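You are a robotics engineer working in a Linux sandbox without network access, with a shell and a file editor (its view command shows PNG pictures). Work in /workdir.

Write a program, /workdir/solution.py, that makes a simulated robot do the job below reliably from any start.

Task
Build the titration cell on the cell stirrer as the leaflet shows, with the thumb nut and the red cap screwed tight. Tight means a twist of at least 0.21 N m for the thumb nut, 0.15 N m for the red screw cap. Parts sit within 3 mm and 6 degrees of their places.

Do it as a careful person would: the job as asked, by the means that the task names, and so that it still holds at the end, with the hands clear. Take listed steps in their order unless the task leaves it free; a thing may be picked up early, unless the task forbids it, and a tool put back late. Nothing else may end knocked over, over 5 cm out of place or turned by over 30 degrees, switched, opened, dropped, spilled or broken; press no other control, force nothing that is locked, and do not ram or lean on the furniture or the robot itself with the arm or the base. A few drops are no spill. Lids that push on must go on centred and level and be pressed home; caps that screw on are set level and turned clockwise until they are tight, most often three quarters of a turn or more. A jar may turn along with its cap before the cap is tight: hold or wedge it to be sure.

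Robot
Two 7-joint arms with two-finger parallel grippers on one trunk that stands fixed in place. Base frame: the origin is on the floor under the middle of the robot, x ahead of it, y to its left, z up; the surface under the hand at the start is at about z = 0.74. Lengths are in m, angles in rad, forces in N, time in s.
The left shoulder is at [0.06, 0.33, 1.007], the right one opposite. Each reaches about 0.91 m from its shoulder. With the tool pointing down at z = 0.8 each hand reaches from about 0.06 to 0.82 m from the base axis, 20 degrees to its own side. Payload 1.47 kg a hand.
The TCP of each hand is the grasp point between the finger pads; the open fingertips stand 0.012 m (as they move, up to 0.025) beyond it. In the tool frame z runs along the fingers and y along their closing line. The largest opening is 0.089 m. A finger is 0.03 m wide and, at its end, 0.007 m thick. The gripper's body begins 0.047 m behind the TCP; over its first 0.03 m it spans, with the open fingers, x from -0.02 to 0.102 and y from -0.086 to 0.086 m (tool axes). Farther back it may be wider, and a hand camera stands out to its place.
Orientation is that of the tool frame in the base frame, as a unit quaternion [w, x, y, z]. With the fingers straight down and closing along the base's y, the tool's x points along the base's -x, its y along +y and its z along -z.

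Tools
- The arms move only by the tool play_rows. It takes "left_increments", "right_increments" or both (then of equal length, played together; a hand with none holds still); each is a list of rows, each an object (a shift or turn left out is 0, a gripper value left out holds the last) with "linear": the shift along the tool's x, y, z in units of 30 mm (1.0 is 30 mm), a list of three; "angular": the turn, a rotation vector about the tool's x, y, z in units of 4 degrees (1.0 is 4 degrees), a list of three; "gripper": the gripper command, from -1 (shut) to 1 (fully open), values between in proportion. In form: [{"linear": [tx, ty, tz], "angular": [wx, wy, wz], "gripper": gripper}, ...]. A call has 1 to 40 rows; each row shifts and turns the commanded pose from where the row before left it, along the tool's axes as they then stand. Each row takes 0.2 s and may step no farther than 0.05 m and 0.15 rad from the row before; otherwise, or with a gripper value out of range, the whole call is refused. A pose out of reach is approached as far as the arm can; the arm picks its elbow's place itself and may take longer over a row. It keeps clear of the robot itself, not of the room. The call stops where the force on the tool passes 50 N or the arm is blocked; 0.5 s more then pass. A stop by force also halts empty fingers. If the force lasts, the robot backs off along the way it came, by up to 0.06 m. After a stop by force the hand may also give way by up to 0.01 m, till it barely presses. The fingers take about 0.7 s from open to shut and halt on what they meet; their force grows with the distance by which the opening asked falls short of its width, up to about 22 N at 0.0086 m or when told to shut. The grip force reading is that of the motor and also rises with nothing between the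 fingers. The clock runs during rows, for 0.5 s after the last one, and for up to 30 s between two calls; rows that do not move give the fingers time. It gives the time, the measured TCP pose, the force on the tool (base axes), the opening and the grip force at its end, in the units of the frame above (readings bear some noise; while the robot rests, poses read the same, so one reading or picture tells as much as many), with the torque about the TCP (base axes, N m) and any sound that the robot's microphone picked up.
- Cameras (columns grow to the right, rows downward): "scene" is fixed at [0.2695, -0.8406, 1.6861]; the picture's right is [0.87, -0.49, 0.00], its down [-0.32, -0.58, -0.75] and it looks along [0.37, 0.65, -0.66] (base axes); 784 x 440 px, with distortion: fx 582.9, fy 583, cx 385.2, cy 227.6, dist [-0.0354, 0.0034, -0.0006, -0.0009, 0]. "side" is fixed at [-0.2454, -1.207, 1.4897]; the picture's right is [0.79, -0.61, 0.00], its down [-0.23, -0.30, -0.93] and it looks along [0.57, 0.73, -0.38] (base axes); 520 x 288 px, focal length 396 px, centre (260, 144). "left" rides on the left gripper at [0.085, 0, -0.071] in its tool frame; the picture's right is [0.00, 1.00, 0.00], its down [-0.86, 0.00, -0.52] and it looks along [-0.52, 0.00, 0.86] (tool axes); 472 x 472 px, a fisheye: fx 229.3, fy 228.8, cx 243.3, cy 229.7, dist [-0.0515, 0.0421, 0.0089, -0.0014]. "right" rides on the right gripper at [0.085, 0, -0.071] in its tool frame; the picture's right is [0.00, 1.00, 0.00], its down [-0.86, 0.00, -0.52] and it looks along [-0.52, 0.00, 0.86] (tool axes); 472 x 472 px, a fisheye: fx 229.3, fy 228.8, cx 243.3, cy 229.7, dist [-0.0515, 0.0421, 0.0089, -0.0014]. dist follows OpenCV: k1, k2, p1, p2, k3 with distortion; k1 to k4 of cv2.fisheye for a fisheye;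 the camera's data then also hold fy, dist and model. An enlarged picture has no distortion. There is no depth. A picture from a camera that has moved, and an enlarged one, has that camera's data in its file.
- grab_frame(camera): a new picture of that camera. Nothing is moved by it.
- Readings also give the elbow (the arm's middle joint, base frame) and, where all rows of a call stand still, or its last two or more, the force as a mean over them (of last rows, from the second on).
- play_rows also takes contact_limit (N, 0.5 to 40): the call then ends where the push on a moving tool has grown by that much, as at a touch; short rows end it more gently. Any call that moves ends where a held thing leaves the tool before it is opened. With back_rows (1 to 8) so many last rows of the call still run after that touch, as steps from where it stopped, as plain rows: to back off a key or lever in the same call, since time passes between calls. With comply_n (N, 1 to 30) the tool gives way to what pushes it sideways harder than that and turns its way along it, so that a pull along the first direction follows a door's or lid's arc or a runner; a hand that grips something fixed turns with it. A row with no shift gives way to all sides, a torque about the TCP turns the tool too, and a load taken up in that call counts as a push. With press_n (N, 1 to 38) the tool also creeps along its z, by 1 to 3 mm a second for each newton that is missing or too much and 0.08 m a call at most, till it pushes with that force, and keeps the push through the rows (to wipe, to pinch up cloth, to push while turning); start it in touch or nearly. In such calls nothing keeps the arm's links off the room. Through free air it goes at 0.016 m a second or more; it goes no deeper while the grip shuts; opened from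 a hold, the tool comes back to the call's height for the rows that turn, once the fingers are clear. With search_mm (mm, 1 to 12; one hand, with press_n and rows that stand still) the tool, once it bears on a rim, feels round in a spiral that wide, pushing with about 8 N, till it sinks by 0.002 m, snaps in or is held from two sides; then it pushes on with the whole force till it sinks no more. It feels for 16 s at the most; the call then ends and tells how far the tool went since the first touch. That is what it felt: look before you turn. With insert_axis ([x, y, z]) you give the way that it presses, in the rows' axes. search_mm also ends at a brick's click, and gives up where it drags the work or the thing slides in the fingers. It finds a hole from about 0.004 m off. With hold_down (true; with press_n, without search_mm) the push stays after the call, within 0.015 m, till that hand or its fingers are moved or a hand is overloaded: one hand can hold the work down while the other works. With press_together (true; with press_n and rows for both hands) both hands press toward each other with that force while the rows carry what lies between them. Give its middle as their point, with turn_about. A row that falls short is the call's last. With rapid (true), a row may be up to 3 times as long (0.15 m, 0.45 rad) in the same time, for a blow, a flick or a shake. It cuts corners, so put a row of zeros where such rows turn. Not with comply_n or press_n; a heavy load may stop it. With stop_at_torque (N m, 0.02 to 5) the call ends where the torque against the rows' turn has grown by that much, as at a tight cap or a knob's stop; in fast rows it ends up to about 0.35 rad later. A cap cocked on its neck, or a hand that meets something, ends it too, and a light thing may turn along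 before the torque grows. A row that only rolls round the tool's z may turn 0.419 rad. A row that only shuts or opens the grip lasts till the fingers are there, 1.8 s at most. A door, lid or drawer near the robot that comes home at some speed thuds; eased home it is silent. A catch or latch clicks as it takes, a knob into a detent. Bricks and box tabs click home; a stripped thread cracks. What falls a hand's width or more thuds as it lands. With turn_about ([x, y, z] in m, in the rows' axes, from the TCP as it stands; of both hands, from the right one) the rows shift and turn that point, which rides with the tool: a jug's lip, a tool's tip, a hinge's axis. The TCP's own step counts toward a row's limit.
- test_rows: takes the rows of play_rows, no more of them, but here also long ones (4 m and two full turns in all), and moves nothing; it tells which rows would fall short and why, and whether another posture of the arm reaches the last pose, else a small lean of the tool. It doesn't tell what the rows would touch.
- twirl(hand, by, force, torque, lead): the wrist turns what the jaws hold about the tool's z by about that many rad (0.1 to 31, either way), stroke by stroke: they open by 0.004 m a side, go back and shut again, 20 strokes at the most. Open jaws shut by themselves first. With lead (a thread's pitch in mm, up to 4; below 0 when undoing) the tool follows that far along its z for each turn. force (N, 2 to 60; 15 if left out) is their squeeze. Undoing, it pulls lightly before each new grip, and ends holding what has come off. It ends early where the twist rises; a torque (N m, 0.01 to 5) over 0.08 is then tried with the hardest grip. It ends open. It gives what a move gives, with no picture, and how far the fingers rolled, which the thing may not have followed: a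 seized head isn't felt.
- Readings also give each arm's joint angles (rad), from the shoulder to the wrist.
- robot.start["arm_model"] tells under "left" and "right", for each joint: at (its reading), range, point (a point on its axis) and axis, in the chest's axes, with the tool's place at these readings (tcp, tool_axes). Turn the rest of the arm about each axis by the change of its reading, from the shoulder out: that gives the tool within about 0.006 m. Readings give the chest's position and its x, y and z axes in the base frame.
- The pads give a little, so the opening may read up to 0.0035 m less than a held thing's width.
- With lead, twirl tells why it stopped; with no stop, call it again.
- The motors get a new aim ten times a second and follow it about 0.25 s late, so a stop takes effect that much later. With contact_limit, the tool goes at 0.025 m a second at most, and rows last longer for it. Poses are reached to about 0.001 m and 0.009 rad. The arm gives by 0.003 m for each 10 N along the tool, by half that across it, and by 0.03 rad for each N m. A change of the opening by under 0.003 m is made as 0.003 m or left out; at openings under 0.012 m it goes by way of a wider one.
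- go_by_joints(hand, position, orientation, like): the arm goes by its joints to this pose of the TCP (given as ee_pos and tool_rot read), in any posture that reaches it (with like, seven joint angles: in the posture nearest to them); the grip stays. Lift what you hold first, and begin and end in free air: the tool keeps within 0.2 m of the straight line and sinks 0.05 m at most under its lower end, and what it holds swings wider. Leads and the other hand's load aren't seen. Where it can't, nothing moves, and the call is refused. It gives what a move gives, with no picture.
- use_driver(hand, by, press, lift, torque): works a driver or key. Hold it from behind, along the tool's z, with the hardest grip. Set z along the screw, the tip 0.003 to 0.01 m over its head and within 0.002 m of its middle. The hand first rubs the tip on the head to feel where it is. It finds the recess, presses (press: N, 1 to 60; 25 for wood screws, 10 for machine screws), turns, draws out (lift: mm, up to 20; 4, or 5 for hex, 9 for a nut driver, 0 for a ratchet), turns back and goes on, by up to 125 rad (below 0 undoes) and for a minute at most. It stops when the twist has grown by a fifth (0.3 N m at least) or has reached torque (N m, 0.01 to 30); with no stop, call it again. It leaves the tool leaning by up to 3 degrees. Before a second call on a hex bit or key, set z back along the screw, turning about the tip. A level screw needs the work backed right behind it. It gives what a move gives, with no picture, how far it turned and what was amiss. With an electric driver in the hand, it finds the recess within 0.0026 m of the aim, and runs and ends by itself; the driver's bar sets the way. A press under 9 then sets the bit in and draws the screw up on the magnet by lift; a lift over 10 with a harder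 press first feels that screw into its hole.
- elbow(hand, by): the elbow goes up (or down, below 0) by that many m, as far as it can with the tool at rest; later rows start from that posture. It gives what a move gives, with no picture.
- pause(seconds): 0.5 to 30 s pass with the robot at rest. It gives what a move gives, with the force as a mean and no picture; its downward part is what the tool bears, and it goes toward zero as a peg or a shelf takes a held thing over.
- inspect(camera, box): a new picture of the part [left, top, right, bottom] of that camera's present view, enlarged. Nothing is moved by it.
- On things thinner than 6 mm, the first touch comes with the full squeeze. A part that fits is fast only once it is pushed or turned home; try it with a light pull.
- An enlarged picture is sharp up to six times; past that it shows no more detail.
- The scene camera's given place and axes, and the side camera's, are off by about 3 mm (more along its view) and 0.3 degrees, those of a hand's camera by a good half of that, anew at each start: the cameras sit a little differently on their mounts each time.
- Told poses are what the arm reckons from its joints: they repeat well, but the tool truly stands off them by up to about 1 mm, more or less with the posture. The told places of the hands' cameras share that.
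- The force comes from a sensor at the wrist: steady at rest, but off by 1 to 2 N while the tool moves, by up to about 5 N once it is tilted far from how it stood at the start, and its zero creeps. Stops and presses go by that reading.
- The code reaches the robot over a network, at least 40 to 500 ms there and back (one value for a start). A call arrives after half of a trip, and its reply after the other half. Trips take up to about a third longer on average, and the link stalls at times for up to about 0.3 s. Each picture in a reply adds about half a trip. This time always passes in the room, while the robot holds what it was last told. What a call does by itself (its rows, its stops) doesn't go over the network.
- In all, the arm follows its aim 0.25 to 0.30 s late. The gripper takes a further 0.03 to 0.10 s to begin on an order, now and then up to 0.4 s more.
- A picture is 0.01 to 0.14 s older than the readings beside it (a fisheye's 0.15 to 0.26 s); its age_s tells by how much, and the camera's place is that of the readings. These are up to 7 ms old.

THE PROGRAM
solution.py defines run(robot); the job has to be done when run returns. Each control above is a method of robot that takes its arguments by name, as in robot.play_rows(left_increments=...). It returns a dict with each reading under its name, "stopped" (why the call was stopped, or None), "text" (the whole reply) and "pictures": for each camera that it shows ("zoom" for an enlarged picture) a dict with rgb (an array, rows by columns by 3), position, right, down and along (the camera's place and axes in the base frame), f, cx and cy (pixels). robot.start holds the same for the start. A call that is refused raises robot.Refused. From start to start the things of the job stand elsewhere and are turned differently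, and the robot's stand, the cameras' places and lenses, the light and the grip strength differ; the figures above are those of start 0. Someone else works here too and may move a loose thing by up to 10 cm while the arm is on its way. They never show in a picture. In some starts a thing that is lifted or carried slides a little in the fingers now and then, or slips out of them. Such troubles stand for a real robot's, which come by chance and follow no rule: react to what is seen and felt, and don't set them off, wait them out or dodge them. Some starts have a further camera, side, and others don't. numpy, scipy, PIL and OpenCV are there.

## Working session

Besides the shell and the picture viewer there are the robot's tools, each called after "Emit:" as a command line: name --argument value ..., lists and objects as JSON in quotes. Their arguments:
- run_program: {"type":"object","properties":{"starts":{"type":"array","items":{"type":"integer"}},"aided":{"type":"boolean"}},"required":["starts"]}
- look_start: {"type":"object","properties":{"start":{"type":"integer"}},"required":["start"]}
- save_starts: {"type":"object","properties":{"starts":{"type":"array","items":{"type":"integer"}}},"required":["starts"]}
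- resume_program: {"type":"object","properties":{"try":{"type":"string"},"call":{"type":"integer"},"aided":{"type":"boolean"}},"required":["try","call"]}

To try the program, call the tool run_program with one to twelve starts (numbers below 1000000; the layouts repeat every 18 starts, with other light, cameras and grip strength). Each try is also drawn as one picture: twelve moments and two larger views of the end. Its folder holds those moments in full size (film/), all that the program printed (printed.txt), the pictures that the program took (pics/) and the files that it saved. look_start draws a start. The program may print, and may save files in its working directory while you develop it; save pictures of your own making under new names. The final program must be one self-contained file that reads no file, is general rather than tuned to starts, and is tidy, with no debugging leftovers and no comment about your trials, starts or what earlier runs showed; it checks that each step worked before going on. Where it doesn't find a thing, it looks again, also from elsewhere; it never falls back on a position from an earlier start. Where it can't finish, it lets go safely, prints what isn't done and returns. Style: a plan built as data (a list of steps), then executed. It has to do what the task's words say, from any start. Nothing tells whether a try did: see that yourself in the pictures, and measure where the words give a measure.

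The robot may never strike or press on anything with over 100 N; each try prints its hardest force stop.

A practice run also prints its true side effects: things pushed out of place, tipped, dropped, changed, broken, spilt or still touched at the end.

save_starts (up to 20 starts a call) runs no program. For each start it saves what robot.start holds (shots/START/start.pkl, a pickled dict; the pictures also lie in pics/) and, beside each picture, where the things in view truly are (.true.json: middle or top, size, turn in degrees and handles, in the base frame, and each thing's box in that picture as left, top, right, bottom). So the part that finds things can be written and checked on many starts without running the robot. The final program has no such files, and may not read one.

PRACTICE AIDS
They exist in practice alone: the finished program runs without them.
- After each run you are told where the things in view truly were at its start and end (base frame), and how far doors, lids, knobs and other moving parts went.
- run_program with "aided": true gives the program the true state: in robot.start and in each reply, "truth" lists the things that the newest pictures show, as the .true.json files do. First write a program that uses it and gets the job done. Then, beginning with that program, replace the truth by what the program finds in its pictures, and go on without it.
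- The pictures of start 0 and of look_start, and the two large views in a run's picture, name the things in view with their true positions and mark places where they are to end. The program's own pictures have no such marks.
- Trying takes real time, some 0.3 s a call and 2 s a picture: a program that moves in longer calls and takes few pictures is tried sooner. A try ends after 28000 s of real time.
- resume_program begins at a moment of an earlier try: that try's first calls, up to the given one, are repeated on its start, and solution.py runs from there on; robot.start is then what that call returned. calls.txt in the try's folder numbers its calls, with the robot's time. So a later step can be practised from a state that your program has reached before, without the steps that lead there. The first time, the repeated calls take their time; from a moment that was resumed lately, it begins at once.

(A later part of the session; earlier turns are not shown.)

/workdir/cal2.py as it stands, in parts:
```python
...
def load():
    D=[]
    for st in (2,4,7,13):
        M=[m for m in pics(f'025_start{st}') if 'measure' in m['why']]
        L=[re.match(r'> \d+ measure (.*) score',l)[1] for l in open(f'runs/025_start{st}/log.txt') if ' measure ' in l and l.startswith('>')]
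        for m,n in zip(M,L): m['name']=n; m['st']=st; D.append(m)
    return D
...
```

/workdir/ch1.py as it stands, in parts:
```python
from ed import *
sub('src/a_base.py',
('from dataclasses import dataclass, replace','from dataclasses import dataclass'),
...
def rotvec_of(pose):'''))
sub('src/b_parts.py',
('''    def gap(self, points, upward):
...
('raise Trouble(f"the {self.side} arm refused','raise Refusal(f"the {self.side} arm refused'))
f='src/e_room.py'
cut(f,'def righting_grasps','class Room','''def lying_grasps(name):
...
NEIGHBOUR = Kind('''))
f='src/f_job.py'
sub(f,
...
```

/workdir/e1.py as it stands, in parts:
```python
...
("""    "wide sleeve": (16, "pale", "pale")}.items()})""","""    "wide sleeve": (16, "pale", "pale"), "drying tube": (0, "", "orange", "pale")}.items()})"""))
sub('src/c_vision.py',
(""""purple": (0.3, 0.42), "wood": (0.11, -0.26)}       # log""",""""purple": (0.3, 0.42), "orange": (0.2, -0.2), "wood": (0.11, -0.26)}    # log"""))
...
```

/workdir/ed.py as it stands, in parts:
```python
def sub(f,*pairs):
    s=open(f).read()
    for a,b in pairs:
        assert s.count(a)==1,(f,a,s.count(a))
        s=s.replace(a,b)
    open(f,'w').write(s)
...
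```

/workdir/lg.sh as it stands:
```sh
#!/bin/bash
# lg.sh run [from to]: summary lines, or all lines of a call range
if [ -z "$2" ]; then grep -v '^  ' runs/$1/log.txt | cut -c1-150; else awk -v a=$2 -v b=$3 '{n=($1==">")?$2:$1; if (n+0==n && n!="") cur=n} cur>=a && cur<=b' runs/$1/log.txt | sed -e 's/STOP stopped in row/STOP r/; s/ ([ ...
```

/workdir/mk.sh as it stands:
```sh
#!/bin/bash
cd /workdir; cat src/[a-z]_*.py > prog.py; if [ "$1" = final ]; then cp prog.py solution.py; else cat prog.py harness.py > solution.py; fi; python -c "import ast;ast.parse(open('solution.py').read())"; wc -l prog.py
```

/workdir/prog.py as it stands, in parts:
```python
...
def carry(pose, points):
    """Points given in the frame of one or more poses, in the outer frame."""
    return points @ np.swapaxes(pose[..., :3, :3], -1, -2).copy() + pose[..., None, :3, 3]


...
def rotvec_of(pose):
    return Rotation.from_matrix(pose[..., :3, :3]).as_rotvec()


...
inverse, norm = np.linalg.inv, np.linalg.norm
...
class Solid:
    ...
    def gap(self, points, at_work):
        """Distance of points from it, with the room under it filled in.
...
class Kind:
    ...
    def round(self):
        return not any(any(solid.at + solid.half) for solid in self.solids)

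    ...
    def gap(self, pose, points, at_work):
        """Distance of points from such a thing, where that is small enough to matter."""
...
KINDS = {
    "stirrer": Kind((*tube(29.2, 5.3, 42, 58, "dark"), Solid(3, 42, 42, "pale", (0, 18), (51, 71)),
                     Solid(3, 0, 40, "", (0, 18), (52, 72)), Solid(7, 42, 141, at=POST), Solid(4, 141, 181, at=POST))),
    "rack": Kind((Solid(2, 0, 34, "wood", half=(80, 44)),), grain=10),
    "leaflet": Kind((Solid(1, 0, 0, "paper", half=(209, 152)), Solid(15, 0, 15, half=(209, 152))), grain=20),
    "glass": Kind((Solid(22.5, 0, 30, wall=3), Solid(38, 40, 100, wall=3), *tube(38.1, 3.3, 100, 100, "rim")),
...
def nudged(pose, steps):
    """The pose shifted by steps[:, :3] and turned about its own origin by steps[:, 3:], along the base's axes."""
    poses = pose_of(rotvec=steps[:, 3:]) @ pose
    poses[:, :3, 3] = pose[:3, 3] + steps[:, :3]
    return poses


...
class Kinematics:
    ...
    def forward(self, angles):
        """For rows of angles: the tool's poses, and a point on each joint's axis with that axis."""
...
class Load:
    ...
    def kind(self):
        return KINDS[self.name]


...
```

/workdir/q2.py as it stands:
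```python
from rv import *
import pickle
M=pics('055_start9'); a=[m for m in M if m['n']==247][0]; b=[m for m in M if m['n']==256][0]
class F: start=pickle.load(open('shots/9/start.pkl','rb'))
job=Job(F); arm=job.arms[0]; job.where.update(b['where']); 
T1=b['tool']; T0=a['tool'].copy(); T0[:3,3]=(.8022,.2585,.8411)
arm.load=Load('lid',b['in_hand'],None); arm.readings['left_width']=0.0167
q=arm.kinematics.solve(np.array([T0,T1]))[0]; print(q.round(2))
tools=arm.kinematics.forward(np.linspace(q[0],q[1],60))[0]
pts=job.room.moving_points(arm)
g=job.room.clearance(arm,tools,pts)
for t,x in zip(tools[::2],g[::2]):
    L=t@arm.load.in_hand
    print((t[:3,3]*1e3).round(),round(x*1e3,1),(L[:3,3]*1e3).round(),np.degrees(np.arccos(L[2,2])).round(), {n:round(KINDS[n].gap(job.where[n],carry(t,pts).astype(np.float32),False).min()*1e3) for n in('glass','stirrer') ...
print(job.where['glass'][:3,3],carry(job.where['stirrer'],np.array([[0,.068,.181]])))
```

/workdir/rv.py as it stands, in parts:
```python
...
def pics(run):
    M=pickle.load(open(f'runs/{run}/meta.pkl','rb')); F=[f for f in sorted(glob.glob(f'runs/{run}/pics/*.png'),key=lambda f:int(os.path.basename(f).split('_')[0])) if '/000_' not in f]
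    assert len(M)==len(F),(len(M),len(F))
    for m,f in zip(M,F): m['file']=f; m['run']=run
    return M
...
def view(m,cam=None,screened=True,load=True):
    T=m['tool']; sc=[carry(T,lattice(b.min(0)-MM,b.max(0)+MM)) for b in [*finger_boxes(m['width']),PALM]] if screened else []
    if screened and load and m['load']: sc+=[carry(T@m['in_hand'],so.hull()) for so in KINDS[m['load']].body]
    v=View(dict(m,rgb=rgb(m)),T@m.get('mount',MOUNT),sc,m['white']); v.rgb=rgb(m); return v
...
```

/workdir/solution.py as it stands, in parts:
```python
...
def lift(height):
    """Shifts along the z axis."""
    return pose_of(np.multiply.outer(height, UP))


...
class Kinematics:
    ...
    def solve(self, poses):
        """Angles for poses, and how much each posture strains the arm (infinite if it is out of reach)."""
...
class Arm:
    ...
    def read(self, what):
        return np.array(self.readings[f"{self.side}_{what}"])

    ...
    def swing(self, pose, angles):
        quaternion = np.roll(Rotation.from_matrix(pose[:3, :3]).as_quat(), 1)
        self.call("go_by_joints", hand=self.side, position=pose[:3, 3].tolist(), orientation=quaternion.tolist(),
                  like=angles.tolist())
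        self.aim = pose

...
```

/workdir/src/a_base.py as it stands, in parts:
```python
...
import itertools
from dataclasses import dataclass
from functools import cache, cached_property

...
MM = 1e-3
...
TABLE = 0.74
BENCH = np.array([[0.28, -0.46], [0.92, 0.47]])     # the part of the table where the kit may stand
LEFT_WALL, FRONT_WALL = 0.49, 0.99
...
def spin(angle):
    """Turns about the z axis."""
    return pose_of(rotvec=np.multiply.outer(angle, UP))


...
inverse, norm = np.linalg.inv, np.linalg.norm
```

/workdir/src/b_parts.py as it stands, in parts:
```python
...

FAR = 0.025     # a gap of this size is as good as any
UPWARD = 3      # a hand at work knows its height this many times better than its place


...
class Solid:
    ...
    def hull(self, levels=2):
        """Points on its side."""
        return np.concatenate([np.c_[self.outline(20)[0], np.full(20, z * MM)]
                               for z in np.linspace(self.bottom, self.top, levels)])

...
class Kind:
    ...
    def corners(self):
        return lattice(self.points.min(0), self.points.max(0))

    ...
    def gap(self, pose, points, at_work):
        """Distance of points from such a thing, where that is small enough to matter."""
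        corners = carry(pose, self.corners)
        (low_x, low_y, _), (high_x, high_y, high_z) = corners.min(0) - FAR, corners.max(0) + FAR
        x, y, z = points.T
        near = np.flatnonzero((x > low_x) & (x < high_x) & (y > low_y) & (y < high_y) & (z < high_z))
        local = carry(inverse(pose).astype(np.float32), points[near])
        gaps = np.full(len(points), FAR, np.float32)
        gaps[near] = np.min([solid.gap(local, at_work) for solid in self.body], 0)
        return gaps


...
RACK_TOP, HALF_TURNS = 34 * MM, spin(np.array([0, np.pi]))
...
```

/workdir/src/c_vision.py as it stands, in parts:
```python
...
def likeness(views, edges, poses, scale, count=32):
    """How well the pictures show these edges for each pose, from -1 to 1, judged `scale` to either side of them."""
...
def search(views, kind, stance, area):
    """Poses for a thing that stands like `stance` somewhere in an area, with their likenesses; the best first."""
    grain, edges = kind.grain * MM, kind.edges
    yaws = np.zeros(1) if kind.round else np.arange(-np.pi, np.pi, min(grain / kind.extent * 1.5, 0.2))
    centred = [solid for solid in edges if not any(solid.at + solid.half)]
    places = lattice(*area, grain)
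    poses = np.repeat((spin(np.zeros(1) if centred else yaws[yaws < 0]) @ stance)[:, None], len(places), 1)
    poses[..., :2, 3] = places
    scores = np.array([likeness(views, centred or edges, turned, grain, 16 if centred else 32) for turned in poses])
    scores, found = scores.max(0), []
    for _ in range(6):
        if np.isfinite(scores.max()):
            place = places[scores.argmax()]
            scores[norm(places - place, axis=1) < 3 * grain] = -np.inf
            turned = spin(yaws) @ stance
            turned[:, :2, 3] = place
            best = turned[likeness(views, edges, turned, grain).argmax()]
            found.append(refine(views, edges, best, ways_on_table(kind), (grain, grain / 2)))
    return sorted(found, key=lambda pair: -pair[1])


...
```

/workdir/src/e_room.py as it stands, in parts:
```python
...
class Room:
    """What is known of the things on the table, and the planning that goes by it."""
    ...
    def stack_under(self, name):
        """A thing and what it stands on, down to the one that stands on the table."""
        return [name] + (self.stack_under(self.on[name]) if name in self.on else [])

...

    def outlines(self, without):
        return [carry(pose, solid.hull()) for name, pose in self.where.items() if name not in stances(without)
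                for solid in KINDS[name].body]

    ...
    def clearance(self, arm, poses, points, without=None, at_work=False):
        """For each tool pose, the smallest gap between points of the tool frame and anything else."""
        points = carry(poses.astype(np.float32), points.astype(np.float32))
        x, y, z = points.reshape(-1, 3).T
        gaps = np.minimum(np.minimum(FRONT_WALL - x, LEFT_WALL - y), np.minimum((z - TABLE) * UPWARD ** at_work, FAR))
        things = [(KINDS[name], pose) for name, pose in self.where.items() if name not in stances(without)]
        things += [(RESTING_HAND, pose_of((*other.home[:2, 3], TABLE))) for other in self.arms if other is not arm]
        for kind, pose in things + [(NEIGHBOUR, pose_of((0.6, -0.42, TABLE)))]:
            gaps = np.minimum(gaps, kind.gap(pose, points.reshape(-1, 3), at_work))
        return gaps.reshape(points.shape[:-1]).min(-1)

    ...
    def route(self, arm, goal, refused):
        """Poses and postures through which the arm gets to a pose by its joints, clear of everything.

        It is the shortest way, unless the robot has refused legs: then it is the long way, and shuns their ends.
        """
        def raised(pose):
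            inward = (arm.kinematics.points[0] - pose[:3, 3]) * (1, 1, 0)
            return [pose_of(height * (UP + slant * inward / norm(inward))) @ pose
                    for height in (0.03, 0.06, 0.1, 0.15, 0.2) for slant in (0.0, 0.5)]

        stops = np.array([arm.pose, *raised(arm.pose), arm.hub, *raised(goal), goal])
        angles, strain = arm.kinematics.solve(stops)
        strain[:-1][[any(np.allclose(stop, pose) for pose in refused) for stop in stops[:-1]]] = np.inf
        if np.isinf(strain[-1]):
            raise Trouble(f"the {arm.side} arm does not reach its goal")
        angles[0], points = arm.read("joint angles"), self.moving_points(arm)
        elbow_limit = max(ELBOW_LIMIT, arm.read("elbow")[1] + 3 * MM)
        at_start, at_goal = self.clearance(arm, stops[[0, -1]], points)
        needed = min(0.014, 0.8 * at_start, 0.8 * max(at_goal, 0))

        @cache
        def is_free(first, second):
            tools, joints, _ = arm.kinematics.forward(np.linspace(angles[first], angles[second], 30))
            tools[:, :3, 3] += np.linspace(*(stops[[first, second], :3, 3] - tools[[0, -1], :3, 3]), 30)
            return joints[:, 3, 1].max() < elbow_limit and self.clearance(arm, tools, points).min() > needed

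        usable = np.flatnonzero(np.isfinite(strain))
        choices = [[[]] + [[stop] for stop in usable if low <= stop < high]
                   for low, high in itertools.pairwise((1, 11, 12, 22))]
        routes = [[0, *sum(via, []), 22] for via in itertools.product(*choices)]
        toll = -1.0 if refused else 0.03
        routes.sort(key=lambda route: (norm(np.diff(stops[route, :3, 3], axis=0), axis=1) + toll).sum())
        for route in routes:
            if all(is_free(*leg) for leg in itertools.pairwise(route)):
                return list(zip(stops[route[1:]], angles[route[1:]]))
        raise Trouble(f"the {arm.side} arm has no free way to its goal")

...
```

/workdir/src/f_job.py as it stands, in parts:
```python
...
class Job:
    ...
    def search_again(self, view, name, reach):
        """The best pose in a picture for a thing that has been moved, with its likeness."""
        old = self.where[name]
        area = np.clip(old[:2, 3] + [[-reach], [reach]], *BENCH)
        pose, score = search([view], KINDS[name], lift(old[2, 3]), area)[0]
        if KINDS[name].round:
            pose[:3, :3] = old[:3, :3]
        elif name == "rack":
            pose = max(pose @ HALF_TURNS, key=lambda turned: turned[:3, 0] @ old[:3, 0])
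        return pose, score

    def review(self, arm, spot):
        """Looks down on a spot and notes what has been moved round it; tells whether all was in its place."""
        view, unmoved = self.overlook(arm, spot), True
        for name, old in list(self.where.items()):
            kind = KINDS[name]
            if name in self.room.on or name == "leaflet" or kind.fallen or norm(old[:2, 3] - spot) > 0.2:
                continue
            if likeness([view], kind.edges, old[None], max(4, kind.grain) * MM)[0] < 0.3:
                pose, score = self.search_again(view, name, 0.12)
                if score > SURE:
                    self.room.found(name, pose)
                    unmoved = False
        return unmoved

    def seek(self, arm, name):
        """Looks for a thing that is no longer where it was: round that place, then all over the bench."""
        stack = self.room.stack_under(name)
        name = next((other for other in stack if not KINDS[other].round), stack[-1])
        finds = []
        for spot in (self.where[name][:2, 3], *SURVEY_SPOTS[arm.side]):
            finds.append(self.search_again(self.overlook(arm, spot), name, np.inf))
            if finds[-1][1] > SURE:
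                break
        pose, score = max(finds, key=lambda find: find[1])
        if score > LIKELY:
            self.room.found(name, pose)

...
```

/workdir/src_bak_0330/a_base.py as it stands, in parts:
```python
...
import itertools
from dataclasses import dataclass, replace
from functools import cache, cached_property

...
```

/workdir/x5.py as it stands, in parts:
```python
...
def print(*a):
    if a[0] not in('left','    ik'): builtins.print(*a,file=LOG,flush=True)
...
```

```bash
cd /workdir; cat >> q2.py <<'E'
print('----')
def rep(name,tools):
    g=[KINDS['glass'].gap(job.where['glass'],carry(t,pts).astype(np.float32),False) for t in tools]
    i=np.argmin([x.min() for x in g]); k=g[i].argmin(); print(name,round(g[i][k]*1e3,1),'at',i,(tools[i][:3,3]*1e3).round(),'pt in lid',(carry(inverse(arm.load.in_hand),pts[k][None])*1e3).round(),(carry(tools[i],pts[k][None])*1e3).round())
rep('joint',tools)
s=np.linspace(0,1,60)
rep('cart',nudged(T0,np.outer(s,np.r_[(T1-T0)[:3,3],rotvec_of(T1@inverse(T0))])))
d=q[1]-q[0]; 
rep('same speed',arm.kinematics.forward(q[0]+np.sign(d)*np.minimum(np.abs(d),s[:,None]*np.abs(d).max()))[0])
for j in range(7):
  for e in (-0.05,0.05):
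    qq=q[0]+s[:,None]*d; qq[:,j]=q[0,j]+np.clip(s+e,0,1)*d[j]
    rep(f'j{j+1} {e}',arm.kinematics.forward(qq)[0])
E
python q2.py | sed -n '/----/,$p'; ./lg.sh 055_start9 253 254 300; grep -E "^  25[34] " runs/055_start9/log.txt; ls runs/055_start9 runs/055_start9/film
```

```text
----
joint 15.2 at 21 [729. 152. 916.] pt in lid [[-5. 78. 15.]] [[626. 133. 895.]]
cart 16.0 at 24 [695. 181. 936.] pt in lid [[-13.  63.  10.]] [[615. 147. 894.]]
same speed 25.0 at 0 [802. 259. 841.] pt in lid [[-12. -19.  22.]] [[795. 250. 812.]]
j1 -0.05 22.4 at 22 [730. 166. 920.] pt in lid [[-5. 78. 15.]] [[628. 142. 899.]]
j1 0.05 9.0 at 20 [729. 138. 912.] pt in lid [[-2. 79. 15.]] [[623. 128. 891.]]
j2 -0.05 5.0 at 22 [723. 148. 905.] pt in lid [[-8. 76. 15.]] [[623. 125. 887.]]
j2 0.05 25.0 at 0 [805. 258. 856.] pt in lid [[-12. -19.  22.]] [[799. 250. 827.]]
j3 -0.05 15.2 at 21 [729. 152. 916.] pt in lid [[-5. 78. 15.]] [[626. 133. 895.]]
j3 0.05 15.2 at 21 [729. 152. 916.] pt in lid [[-5. 78. 15.]] [[626. 133. 895.]]
j4 -0.05 12.7 at 21 [728. 152. 913.] pt in lid [[-5. 78. 15.]] [[624. 134. 893.]]
j4 0.05 17.7 at 21 [731. 151. 919.] pt in lid [[-5. 78. 15.]] [[628. 133. 897.]]
j5 -0.05 14.5 at 21 [729. 150. 916.] pt in lid [[-5. 78. 15.]] [[625. 130. 895.]]
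j5 0.05 16.3 at 21 [730. 154. 916.] pt in lid [[-5. 78. 15.]] [[627. 136. 895.]]
j6 -0.05 21.3 at 22 [737. 143. 926.] pt in lid [[-2. 79. 15.]] [[634. 125. 901.]]
j6 0.05 9.3 at 21 [717. 157. 910.] pt in lid [[-13.  63.  10.]] [[628. 131. 887.]]
j7 -0.05 17.0 at 23 [721. 144. 923.] pt in lid [[-13.  63.  10.]] [[631. 123. 897.]]
j7 0.05 13.5 at 21 [729. 152. 916.] pt in lid [[ 2. 79. 15.]] [[626. 129. 894.]]
  253 t412 l go_b  p[802.2, 258.5, 841.1] d F[0.2, 0.2, -1.2] T[-0.06, -0.04, 0.01] w16.7/25  
  254 t415 l go_b  p[538.4, 67.3, 1074.3] d F[0.5, 0.2, -1.4] T[0.05, 0.04, 0.01] w16.7/25  
  253 t412 l go_b  p[802.2, 258.5, 841.1] d F[0.2, 0.2, -1.2] T[-0.06, -0.04, 0.01] w16.7/25 j3 0.00  
  254 t415 l go_b  p[538.4, 67.3, 1074.3] d F[0.5, 0.2, -1.4] T[0.05, 0.04, 0.01] w16.7/25 j3 -0.07  
runs/055_start9:
calls.txt
film
film.png
log.txt
meta.pkl
pics
printed.txt
solution.py

runs/055_start9/film:
00_0s.png
01_56s.png
02_104s.png
03_162s.png
04_287s.png
05_442s.png
06_676s.png
07_839s.png
08_1035s.png
09_1264s.png
10_1558s.png
11_1863s.png
```

```bash
cd /workdir; cat mkres.py; cat ed.py; cat dsc.py; cat ev.py
```

```text
"mkres.py RUN n code : experiment that rebuilds the Job as it was at picture n of a run (for resume_program)"
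import sys,pickle,numpy as np
run,n,code=sys.argv[1],int(sys.argv[2]),sys.argv[3]
M=[m for m in pickle.load(open(f'runs/{run}/meta.pkl','rb')) if 'where' in m and m['n']<=n]
st=pickle.load(open(f"shots/{run.split('start')[1]}/start.pkl",'rb'))
L=lambda x:np.asarray(x).tolist()
cams={s:[m for m in M if m['side']==s][-1] for s in ('left','right')}
S=dict(arm_model=st['arm_model'],pictures={s:dict(f=float(st['pictures'][s]['f']),cx=float(st['pictures'][s]['cx']),cy=float(st['pictures'][s]['cy']),rgb=[0]*472) for s in cams})
print(f"""
def _exp(robot):
    robot.start=dict(robot.start,**{S!r}); robot.start['chest position']={L(st['chest position'])}
    job=Job(robot); job.where.update({{k:np.array(v) for k,v in { {k:L(v) for k,v in M[-1]['where'].items()} !r}.items()}}); job.room.on.update({M[-1]['on']!r})
    for arm,(mount,white) in zip(job.arms,{[(L(c['mount']),L(c['white'])) for c in cams.values()]!r}): arm.mount,arm.white=np.array(mount),np.array(white,np.float32)
    {code}
_run=_exp
""")
def sub(f,*pairs):
    s=open(f).read()
    for a,b in pairs:
        assert s.count(a)==1,(f,a,s.count(a))
        s=s.replace(a,b)
    open(f,'w').write(s)
def cut(f,a,b,new=''):
    s=open(f).read(); i=s.index(a); j=s.index(b,i) if b else len(s); open(f,'w').write(s[:i]+new+s[j:])
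import sys; exec(open('rv.py').read())
for run in sorted(glob.glob(f'runs/{sys.argv[1]}_start*')):
    M=pickle.load(open(run+'/meta.pkl','rb')); out=[]
    for m in M:
        if not m.get('truth') or not m.get('step'): continue
        d,g,s=(tpose(m,n) for n in('disc','glass','stirrer'))
        if d is None or g is None or s is None or d[2,3]<0.78: continue
        out.append((m['step'],(d-g)[:2,3]*1e3,(d-s)[:2,3]*1e3,(g-s)[:2,3]*1e3))
    c=[o for o in out if o[0].startswith('centre')]
    f=lambda o:f"{o[0][:12]} d-g {np.round(o[1],1)} {norm(o[1]):.1f} d-s {np.round(o[2],1)} {norm(o[2]):.1f} g-s {norm(o[3]):.1f}"
    print(run[-7:],f(c[-1]) if c else '', '|', f(out[-1]) if out else '')
"events of runs: python ev.py 028"
import sys,glob,re,ast
for d in sorted(glob.glob(f'runs/{sys.argv[1]}*')):
    L=open(d+'/log.txt').read().split('\n'); print('#',d[5:],end=' ')
    calls=[(l,int(l.split()[-1])) for l in L if l.startswith('==')]
    print('nut/cap calls',[b[1]-a[1] for a,b in zip(calls,calls[1:]) if 'screw' in a[0]],'cam',[ast.literal_eval(l.split(None,3)[3])[0] for l in L if l.startswith('> camera')],'off',[l.split('offset ')[1] for l in L if ' offset ' in l and l[0]=='>'])
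    for l in L:
        m=re.match(r'> \d+ hold .* was (\[.*?\]) tilt (\d+)/(\d+)( yaw (\S+))?',l)
        if m and (max(map(abs,ast.literal_eval(m[1])))>1.3 or abs(int(m[2])-int(m[3]))>2 or (m[5] and abs(float(m[5]))>1.5)): print('  ',l[2:130])
        m=re.match(r'> (\d+) measure .*hold err (\[.*?\]) tilt (\d+)',l)
        if m and (max(map(abs,ast.literal_eval(m[2])))>1.8 or int(m[3])>3): print('  ',m[1],step,'hold',m[2],'tilt',m[3])
        if l.startswith('=='): step=l[3:22]
        m=re.match(r'> \d+ lower short (\S+)',l)
        if m and abs(float(m[1]))>1.2 or l.startswith(('!!','> SEEK','Traceback')) or 'REFUSED' in l or 'searc\': 4' in l and not (l:=l[:7]+' feel '+step)[0]=='x' or ' search ' in l and float(re.search(r' (\-?\d\.\d\d) moved',l)[1])>0.55: print('  ',l[:(300 if 'LOST' in l else 110)].strip())
```

```bash
cd /workdir; cat > x16_body.py <<'E'
def _x16(job,T1):
    arm=job.arms[0]; T0=arm.pose; T1=np.array(T1)
    def state(tag):
        r=arm.robot.grab_frame(camera='scene')
        print(tag,[(t['name'][:5],t['centre'][:2],t['yaw']) for t in r['truth'] if t['name'] in('stirring disc','glass cell body','cell lid')],np.round(arm.read('joint angles'),2).tolist())
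    sw=lambda T:arm.swing(T,arm.kinematics.solve(T[None])[0][0])
    state('start')
    for h in (0.12,0.06,0.04,0.03,0.02,0.01,0.0):
        sw(lift(h)@T0); sw(T1); state(f'out {h}')
        sw(lift(0.15)@T0)
E
./mk.sh; cat x16_body.py >> solution.py; T1=$(python -c "
import pickle;M=pickle.load(open('runs/055_start9/meta.pkl','rb'));print([m for m in M if m['n']==256][0]['tool'].tolist())"); python mkres.py 055_start9 247 "_x16(job,$T1)" >> solution.py; tail -c 600 solution.py
```

```text
1621 prog.py
 [0.9999996534472363, 0.0008206901246253051, 0.0001399039929188796, -0.0010604794799664277], [0.00030433674855593213, -0.5167742023832288, 0.8561216800959556, -0.07096660483747451], [0.0, 0.0, 0.0, 1.0]], [4.942985534667969, 4.87083625793457, 4.753316879272461])]): arm.mount,arm.white=np.array(mount),np.array(white,np.float32)
    _x16(job,[[-0.00810420752692145, 0.9999629944861783, -0.0028864300780813423, 0.5383], [0.9379537551095112, 0.008602281739979097, 0.3466536513940574, 0.0673], [0.3466656531823239, 0.00010201520026509314, -0.9379887603252884, 1.0743], [0.0, 0.0, 0.0, 1.0]])
_run=_exp
```

Emit:
resume_program --try "055_start9" --call 253 --aided true

```text
start 9: the program ran to its end; ended at 469 s after 29 calls; force stops 0; side effects: kc lid is still touched; picture: runs/056_start9/film.png
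truly, at the start (base frame, m): cell stirrer middle [0.583, 0.09, 0.831], turned 161.0 degrees; glass cell body middle [0.378, 0.037, 0.79], turned 12.0 degrees; stirring disc middle [0.667, -0.077, 0.745], turned -43.0 degrees; cell lid middle [0.765, 0.276, 0.76], turned 66.0 degrees; rubber septum middle [0.517, -0.286, 0.774], turned -99.0 degrees; wide joint sleeve middle [0.536, -0.168, 0.772], turned -99.0 degrees; narrow joint sleeve middle [0.529, -0.207, 0.772], turned -99.0 degrees; narrow joint sleeve middle [0.523, -0.247, 0.772], turned -99.0 degrees; generator electrode middle [0.563, -0.356, 0.785], turned -42.0 degrees; orange drying tube middle [0.581, -0.216, 0.793], turned -99.0 degrees; black indicator electrode middle [0.574, -0.255, 0.796], turned -99.0 degrees; gas inlet tube middle [0.568, -0.295, 0.794], turned -99.0 degrees; thumb nut middle [0.543, 0.252, 0.748], turned -164.0 degrees; red screw cap middle [0.654, -0.315, 0.751], turned -18.0 degrees; electrode holder middle [0.552, -0.231, 0.757], turned -99.0 degrees
truly, at the end (base frame, m): cell stirrer middle [0.583, 0.09, 0.831], turned 161.0 degrees; glass cell body middle [0.535, 0.09, 0.82], turned 107.0 degrees; stirring disc middle [0.574, 0.101, 0.811], turned 106.0 degrees; cell lid middle [0.764, 0.277, 0.955], turned 64.0 degrees; rubber septum middle [0.517, -0.286, 0.774], turned -99.0 degrees; wide joint sleeve middle [0.536, -0.168, 0.772], turned -99.0 degrees; narrow joint sleeve middle [0.529, -0.207, 0.772], turned -99.0 degrees; narrow joint sleeve middle [0.523, -0.247, 0.772], turned -99.0 degrees; generator electrode middle [0.563, -0.356, 0.785], turned -42.0 degrees; orange drying tube middle [0.581, -0.216, 0.793], turned -99.0 degrees; black indicator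 electrode middle [0.574, -0.255, 0.796], turned -99.0 degrees; gas inlet tube middle [0.568, -0.295, 0.794], turned -82.0 degrees; thumb nut middle [0.543, 0.252, 0.748], turned -164.0 degrees; red screw cap middle [0.654, -0.315, 0.751], turned -18.0 degrees; cell leaflet middle [0.846, -0.154, 0.873], turned -89.0 degrees
start [('glass', [0.589, 0.107], 82.0), ('stirr', [0.589, 0.107], 75.0), ('cell ', [0.764, 0.276], 66.0)] [0.09, 0.86, 0.0, 1.26, -0.01, 0.67, 0.03]
out 0.12 [('glass', [0.589, 0.107], 82.0), ('stirr', [0.589, 0.107], 75.0), ('cell ', [0.523, 0.03], 160.0)] [0.68, 0.45, -0.07, 1.13, -0.26, 1.76, 2.17]
out 0.06 [('glass', [0.589, 0.107], 82.0), ('stirr', [0.589, 0.107], 75.0), ('cell ', [0.522, 0.028], 160.0)] [0.66, 0.45, -0.03, 1.13, -0.28, 1.77, 2.18]
out 0.04 [('glass', [0.589, 0.107], 82.0), ('stirr', [0.589, 0.107], 75.0), ('cell ', [0.522, 0.028], 160.0)] [0.67, 0.45, -0.05, 1.13, -0.26, 1.77, 2.18]
out 0.03 [('glass', [0.589, 0.107], 82.0), ('stirr', [0.589, 0.107], 75.0), ('cell ', [0.522, 0.028], 160.0)] [0.68, 0.45, -0.07, 1.14, -0.26, 1.76, 2.18]
out 0.02 [('glass', [0.589, 0.107], 82.0), ('stirr', [0.589, 0.107], 75.0), ('cell ', [0.522, 0.028], 159.0)] [0.66, 0.45, -0.03, 1.14, -0.27, 1.76, 2.18]
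out 0.01 [('glass', [0.59, 0.107], 83.0), ('stirr', [0.582, 0.1], 78.0), ('cell ', [0.521, 0.028], 159.0)] [0.66, 0.45, -0.04, 1.14, -0.27, 1.76, 2.17]
out 0.0 [('glass', [0.535, 0.09], 107.0), ('stirr', [0.574, 0.101], 106.0), ('cell ', [0.522, 0.028], 159.0)] [0.68, 0.45, -0.07, 1.14, -0.26, 1.76, 2.18]
```

```bash
cd /workdir; cat > q3.py <<'E'
import pickle,glob,numpy as np
for run in sorted(glob.glob('runs/0[345]*')):
    if run[5:8] not in('028','030','031','040','044','046','055'): continue
    try: M=pickle.load(open(run+'/meta.pkl','rb'))
    except Exception: continue
    last={}
    for m in M:
        for t in m['truth'] or []:
            n=t['name']
            if 'narrow' in n: continue
            c=np.array(t['centre'])
            if n in last:
                d=c-last[n][0]
                if np.hypot(*d[:2])>0.02 and abs(d[2])<0.002 and t['foot_top_z'][0]<0.745: print(run[5:],m['n'],m.get('step'),n,(d[:2]*1e3).round(),'dyaw',(t['yaw']-last[n][1]+180)%360-180)
            last[n]=c,t['yaw']
E
python q3.py
```

```text
030_start18 4 find the kit brass spacer [  0. -50.] dyaw 0.0
030_start18 7 find the kit brass spacer [ 0. 50.] dyaw 0.0
030_start18 7 find the kit brass spacer [  0. -50.] dyaw 0.0
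030_start18 10 find the kit brass spacer [ 0. 50.] dyaw 0.0
030_start18 10 find the kit brass spacer [  0. -50.] dyaw 0.0
030_start18 101 fit the disc stirring disc [-95.  -5.] dyaw -7.0
030_start26 4 find the kit brass spacer [ 0. 50.] dyaw 0.0
030_start26 7 find the kit brass spacer [  0. -50.] dyaw 0.0
030_start26 7 find the kit brass spacer [ 0. 50.] dyaw 0.0
030_start26 10 find the kit brass spacer [  0. -50.] dyaw 0.0
030_start26 10 find the kit brass spacer [ 0. 50.] dyaw 0.0
030_start26 131 fit the lid cell lid [ -8. -50.] dyaw 3.0
030_start28 4 find the kit brass spacer [ 0. 50.] dyaw 0.0
030_start28 7 find the kit brass spacer [  0. -50.] dyaw 0.0
030_start28 7 find the kit brass spacer [ 0. 50.] dyaw 0.0
030_start28 10 find the kit brass spacer [  0. -50.] dyaw 0.0
030_start28 10 find the kit brass spacer [ 0. 50.] dyaw 0.0
030_start30 4 find the kit brass spacer [ 0. 50.] dyaw 0.0
030_start30 7 find the kit brass spacer [  0. -50.] dyaw 0.0
030_start30 7 find the kit brass spacer [ 0. 50.] dyaw 0.0
030_start30 10 find the kit brass spacer [  0. -50.] dyaw 0.0
030_start30 10 find the kit brass spacer [ 0. 50.] dyaw 0.0
030_start31 4 find the kit brass spacer [ 0. 50.] dyaw 0.0
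030_start31 7 find the kit brass spacer [  0. -50.] dyaw 0.0
030_start31 7 find the kit brass spacer [ 0. 50.] dyaw 0.0
030_start31 10 find the kit brass spacer [  0. -50.] dyaw 0.0
030_start31 103 fit the disc stirring disc [ 23. -45.] dyaw 0.0
030_start32 4 find the kit brass spacer [ 0. 50.] dyaw 0.0
030_start32 7 find the kit brass spacer [  0. -50.] dyaw 0.0
030_start32 7 find the kit brass spacer [ 0. 50.] dyaw 0.0
030_start32 10 find the kit brass spacer [  0. -50.] dyaw 0.0
030_start32 10 find the kit brass spacer [ 0. 50.] dyaw 0.0
030_start33 4 find the kit brass spacer [ 0. 50.] dyaw 0.0
030_start33 7 find the kit brass spacer [  0. -50.] dyaw 0.0
030_start33 7 find the kit brass spacer [ 0. 50.] dyaw 0.0
030_start33 10 find the kit brass spacer [  0. -50.] dyaw 0.0
030_start33 10 find the kit brass spacer [ 0. 50.] dyaw 0.0
031_start37 128 fit the lid cell lid [41. 72.] dyaw 3.0
031_start39 4 find the kit brass spacer [ 0. 50.] dyaw 0.0
031_start39 7 find the kit brass spacer [  0. -50.] dyaw 0.0
031_start39 7 find the kit brass spacer [ 0. 50.] dyaw 0.0
031_start39 10 find the kit brass spacer [  0. -50.] dyaw 0.0
031_start39 10 find the kit brass spacer [ 0. 50.] dyaw 0.0
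031_start42 4 find the kit brass spacer [  0. -50.] dyaw 0.0
031_start42 7 find the kit brass spacer [ 0. 50.] dyaw 0.0
031_start42 7 find the kit brass spacer [  0. -50.] dyaw 0.0
031_start42 10 find the kit brass spacer [ 0. 50.] dyaw 0.0
031_start42 10 find the kit brass spacer [  0. -50.] dyaw 0.0
031_start44 169 fit the lid cell lid [-14. -89.] dyaw 8.0
031_start49 340 fit the red cap red screw cap [34. 59.] dyaw 0.0
031_start51 4 find the kit brass spacer [ 0. 50.] dyaw 0.0
031_start51 7 find the kit brass spacer [  0. -50.] dyaw 0.0
031_start51 7 find the kit brass spacer [ 0. 50.] dyaw 0.0
031_start51 10 find the kit brass spacer [  0. -50.] dyaw 0.0
031_start51 10 find the kit brass spacer [ 0. 50.] dyaw 0.0
031_start51 37 set the left camera glass cell body [-91.  -5.] dyaw 3.0
040_start54 4 find the kit brass spacer [  0. -50.] dyaw 0.0
040_start54 7 find the kit brass spacer [ 0. 50.] dyaw 0.0
040_start54 7 find the kit brass spacer [  0. -50.] dyaw 0.0
040_start54 10 find the kit brass spacer [ 0. 50.] dyaw 0.0
040_start54 10 find the kit brass spacer [  0. -50.] dyaw 0.0
040_start55 4 find the kit brass spacer [  0. -50.] dyaw 0.0
040_start55 7 find the kit brass spacer [ 0. 50.] dyaw 0.0
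040_start55 7 find the kit brass spacer [  0. -50.] dyaw 0.0
040_start55 10 find the kit brass spacer [ 0. 50.] dyaw 0.0
040_start55 10 find the kit brass spacer [  0. -50.] dyaw 0.0
040_start57 4 find the kit brass spacer [ 0. 50.] dyaw 0.0
040_start57 7 find the kit brass spacer [  0. -50.] dyaw 0.0
040_start57 7 find the kit brass spacer [ 0. 50.] dyaw 0.0
040_start57 10 find the kit brass spacer [  0. -50.] dyaw 0.0
040_start57 10 find the kit brass spacer [ 0. 50.] dyaw 0.0
040_start57 201 fit the lid cell lid [ 55. -73.] dyaw -3.0
040_start59 34 set the left camera glass cell body [-71.  63.] dyaw 0.0
040_start64 4 find the kit brass spacer [ 0. 50.] dyaw 0.0
040_start64 7 find the kit brass spacer [  0. -50.] dyaw 0.0
040_start64 7 find the kit brass spacer [ 0. 50.] dyaw 0.0
040_start64 10 find the kit brass spacer [  0. -50.] dyaw 0.0
040_start64 10 find the kit brass spacer [ 0. 50.] dyaw 0.0
040_start64 199 fit the lid cell lid [32. 95.] dyaw 8.0
040_start68 4 find the kit brass spacer [ 0. 50.] dyaw 0.0
040_start68 7 find the kit brass spacer [  0. -50.] dyaw 0.0
040_start68 7 find the kit brass spacer [ 0. 50.] dyaw 0.0
040_start68 10 find the kit brass spacer [  0. -50.] dyaw 0.0
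040_start68 10 find the kit brass spacer [ 0. 50.] dyaw 0.0
040_start68 102 fit the disc stirring disc [ 1. 86.] dyaw -10.0
040_start69 4 find the kit brass spacer [ 0. 50.] dyaw 0.0
040_start69 7 find the kit brass spacer [  0. -50.] dyaw 0.0
040_start69 7 find the kit brass spacer [ 0. 50.] dyaw 0.0
040_start69 10 find the kit brass spacer [  0. -50.] dyaw 0.0
040_start69 10 find the kit brass spacer [ 0. 50.] dyaw 0.0
040_start69 283 centre the disc black indicator electrode [14. 22.] dyaw 8.0
040_start71 67 fit the glass glass cell body [90. 42.] dyaw 1.0
044_start72 4 find the kit brass spacer [  0. -50.] dyaw 0.0
044_start72 7 find the kit brass spacer [ 0. 50.] dyaw 0.0
044_start72 7 find the kit brass spacer [  0. -50.] dyaw 0.0
044_start72 10 find the kit brass spacer [ 0. 50.] dyaw 0.0
044_start72 10 find the kit brass spacer [  0. -50.] dyaw 0.0
044_start75 4 find the kit brass spacer [ 0. 50.] dyaw 0.0
044_start75 7 find the kit brass spacer [  0. -50.] dyaw 0.0
044_start75 7 find the kit brass spacer [ 0. 50.] dyaw 0.0
044_start75 10 find the kit brass spacer [  0. -50.] dyaw 0.0
044_start75 10 find the kit brass spacer [ 0. 50.] dyaw 0.0
044_start79 4 find the kit brass spacer [  0. -50.] dyaw 0.0
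044_start79 7 find the kit brass spacer [ 0. 50.] dyaw 0.0
044_start79 7 find the kit brass spacer [  0. -50.] dyaw 0.0
044_start79 10 find the kit brass spacer [ 0. 50.] dyaw 0.0
044_start79 10 find the kit brass spacer [  0. -50.] dyaw 0.0
044_start80 4 find the kit brass spacer [ 0. 50.] dyaw 0.0
044_start80 7 find the kit brass spacer [  0. -50.] dyaw 0.0
044_start80 7 find the kit brass spacer [ 0. 50.] dyaw 0.0
044_start80 10 find the kit brass spacer [  0. -50.] dyaw 0.0
044_start80 10 find the kit brass spacer [ 0. 50.] dyaw 0.0
044_start82 4 find the kit brass spacer [ 0. 50.] dyaw 0.0
044_start82 7 find the kit brass spacer [  0. -50.] dyaw 0.0
044_start82 7 find the kit brass spacer [ 0. 50.] dyaw 0.0
044_start82 10 find the kit brass spacer [  0. -50.] dyaw 0.0
044_start82 10 find the kit brass spacer [ 0. 50.] dyaw 0.0
044_start83 169 fit the lid cell lid [ 57. -12.] dyaw -1.0
044_start85 25 set the left camera cell stirrer [84. 40.] dyaw 1.0
046_start105 4 find the kit brass spacer [ 0. 50.] dyaw 0.0
046_start105 7 find the kit brass spacer [  0. -50.] dyaw 0.0
046_start105 7 find the kit brass spacer [ 0. 50.] dyaw 0.0
046_start105 10 find the kit brass spacer [  0. -50.] dyaw 0.0
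046_start105 10 find the kit brass spacer [ 0. 50.] dyaw 0.0
055_start0 219 None thumb nut [ 23. -76.] dyaw 104.0
055_start11 98 fit the disc stirring disc [32. 68.] dyaw -2.0
055_start16 133 None cell lid [ -84. -105.] dyaw 1.0
055_start16 202 None thumb nut [ -14. -121.] dyaw 9.0
055_start16 428 None red screw cap [ 16. -26.] dyaw 49.0
055_start3 4 find the kit brass spacer [ 0. 50.] dyaw 0.0
055_start3 7 find the kit brass spacer [  0. -50.] dyaw 0.0
055_start3 7 find the kit brass spacer [ 0. 50.] dyaw 0.0
055_start3 10 find the kit brass spacer [  0. -50.] dyaw 0.0
055_start3 10 find the kit brass spacer [ 0. 50.] dyaw 0.0
055_start3 101 None stirring disc [85. 32.] dyaw -154.0
055_start5 100 None stirring disc [60. 37.] dyaw -15.0
055_start9 103 None stirring disc [-33. 106.] dyaw 119.0
055_start9 171 fit the disc stirring disc [-181.  -89.] dyaw -19.0
055_start9 285 None thumb nut [  4. -39.] dyaw 4.0
055_start9 720 fit the black electrode black indicator electrode [-215.  -59.] dyaw -66.0
```

```bash
cd /workdir; cp -r src src_bak_0810; python - <<'E'
from ed import *
sub('src/b_parts.py',
('''FAR = 0.025     # a gap of this size is as good as any
UPWARD = 3      # a hand at work knows its height this many times better than its place
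''','''FAR, FAR_AT_WORK = 0.06, 0.025      # gaps that are as good as any, to a hand in transit and to one at work
UPWARD = 3                          # a hand at work knows its height this many times better than its place
'''),
('''        corners = carry(pose, self.corners)
        (low_x, low_y, _), (high_x, high_y, high_z) = corners.min(0) - FAR, corners.max(0) + FAR
''','''        corners, far = carry(pose, self.corners), FAR_AT_WORK if at_work else FAR
        (low_x, low_y, _), (high_x, high_y, high_z) = corners.min(0) - far, corners.max(0) + far
'''),
("gaps = np.full(len(points), FAR, np.float32)","gaps = np.full(len(points), far, np.float32)"))
sub('src/a_base.py',("from dataclasses import dataclass\n","from dataclasses import dataclass, replace\n"))
sub('src/e_room.py',
("np.minimum(np.minimum(FRONT_WALL - x, LEFT_WALL - y), np.minimum((z - TABLE) * UPWARD ** at_work, FAR))",
 "np.minimum(np.minimum(FRONT_WALL - x, LEFT_WALL - y), (z - TABLE) * UPWARD ** at_work)"),
('''        It is the shortest way, unless the robot has refused legs: then it is the long way, and shuns their ends.
''','''        The arm strays most in the middle of a long leg, so that is where the way keeps the widest gaps. It is the
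        shortest such way, unless the robot has refused legs: then it is the long way, and shuns their ends.
'''),
('''        needed = min(0.014, 0.8 * at_start, 0.8 * max(at_goal, 0))

        @cache
        def is_free(first, second):
            tools, joints, _ = arm.kinematics.forward(np.linspace(angles[first], angles[second], 30))
            tools[:, :3, 3] += np.linspace(*(stops[[first, second], :3, 3] - tools[[0, -1], :3, 3]), 30)
            return joints[:, 3, 1].max() < elbow_limit and self.clearance(arm, tools, points).min() > needed
''','''        needed = min(0.012, 0.7 * at_start, 0.7 * max(at_goal, 0))

        @cache
        def leeway(first, second):
            """By what share of a leg's length the hand may stray in its middle."""
            tools, joints, _ = arm.kinematics.forward(np.linspace(angles[first], angles[second], 26))
            tools[:, :3, 3] += np.linspace(*(stops[[first, second], :3, 3] - tools[[0, -1], :3, 3]), 26)
            if joints[:, 3, 1].max() > elbow_limit:
                return -np.inf
            length = norm(np.ptp(tools[:, :3, 3], axis=0)) + 0.1 * np.abs(angles[first] - angles[second]).max() + MM
            gaps = self.clearance(arm, tools[1:-1], points)
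            return np.min((gaps - needed) / length / np.sin(np.arange(1, 25) * np.pi / 25),
                          where=gaps < 0.99 * FAR, initial=np.inf)
'''),
('''        for route in routes:
            if all(is_free(*leg) for leg in itertools.pairwise(route)):
''','''        for share, route in itertools.product((0.08, 0.06, 0.04, 0.02, 0.0), routes):
            if all(leeway(*leg) > share for leg in itertools.pairwise(route)):
'''),
('''    def outlines(self, without):
''','''    def assembly(self, name):
        """A thing and all that stands on it, as one kind that has only the edges which nothing covers."""
        members, edges = [other for other in self.where if name in self.stack_under(other)], []
        for member in members:
            for edge in KINDS[member].edges:
                rim = carry(self.where[member], edge.hull()[20:])
                if all(np.median(KINDS[other].gap(self.where[other], rim, at_work=False)) > 0
                       for other in members if other != member):
                    x, y, z = carry(inverse(self.where[name]) @ self.where[member], MM * np.r_[edge.at, 0]) / MM
                    edges.append(replace(edge, at=(x, y), bottom=edge.bottom + z, top=edge.top + z))
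        return Kind(tuple(edges), grain=KINDS[name].grain) if members[1:] else KINDS[name]

    def outlines(self, without):
'''))
sub('src/c_vision.py',
("centred = [solid for solid in edges if not any(solid.at + solid.half)]","centred = [solid for solid in edges if norm(solid.at + solid.half) < grain / MM]"),
('''    scores = np.array([likeness(views, centred or edges, turned, grain, 16 if centred else 32) for turned in poses])
''','''    scores = np.array([likeness(views, centred or edges[:1], turned, grain, 16 if centred else 32) for turned in poses])
'''))
sub('src/f_job.py',
('''        pose, score = search([view], KINDS[name], lift(old[2, 3]), area)[0]
        if KINDS[name].round:
            pose[:3, :3] = old[:3, :3]
        elif name == "rack":
            pose = max(pose @ HALF_TURNS, key=lambda turned: turned[:3, 0] @ old[:3, 0])
        return pose, score
''','''        return search([view], self.room.assembly(name), old, area)[0]
'''),
("if likeness([view], kind.edges, old[None], max(4, kind.grain) * MM)[0] < 0.3:","if likeness([view], self.room.assembly(name).edges, old[None], max(4, kind.grain) * MM)[0] < 0.3:"),
('''        stack = self.room.stack_under(name)
        name = next((other for other in stack if not KINDS[other].round), stack[-1])
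        finds = []
''','''        name, finds = self.room.stack_under(name)[-1], []
'''))
E
./mk.sh; cat > q4.py <<'E'
"assembly search on overlook pictures"
from rv import *
import random; random.seed(int(sys.argv[1]))
for run in sys.argv[2:]:
    M=[m for m in pics(run) if 'overlook' in m['why'] and m.get('where') and 'stirrer' in m['where']]
    for m in M:
        ro=Room([]); ro.where.update(m['where']); ro.on.update(m['on']); v=view(m)
        for name in ('stirrer','rack'):
            old=ro.where[name]; px=carry(v.lens,old[None,:3,3])[0]; px=px[:2]/px[2]
            if np.abs(px-236).max()>190 or random.random()>0.6: continue
            k=ro.assembly(name); t=time.time()
            l0=likeness([v],k.edges,old[None],max(4,k.grain)*MM)[0]
            area=np.clip(old[:2,3]+[[-.12],[.12]],*BENCH)
            F=search([v],k,spin(1.0)@old,area); p,s=F[0]
            print(run[4:],m['n'],(m['step'] or '')[4:20],name,len(k.edges),f"at old {l0:.2f} found {s:.2f} next {F[1][1]:.2f}",((p-old)[:2,3]*1e3).round(),round(np.degrees(rotvec_of(p@inverse(old))[2])),f"{time.time()-t:.1f}s",flush=True)
E
python q4.py 1 044_start72 044_start75 > q4a.txt 2>&1 & python q4.py 2 044_start79 044_start83 > q4b.txt 2>&1; wait; cat q4a.txt q4b.txt
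```

```text
1633 prog.py
Traceback (most recent call last):
  File "/workdir/q4.py", line 11, in <module>
    k=ro.assembly(name); t=time.time()
  File "<string>", line 791, in assembly
ValueError: not enough values to unpack (expected 3, got 1)
Traceback (most recent call last):
  File "/workdir/q4.py", line 11, in <module>
    k=ro.assembly(name); t=time.time()
  File "<string>", line 791, in assembly
ValueError: not enough values to unpack (expected 3, got 1)
```

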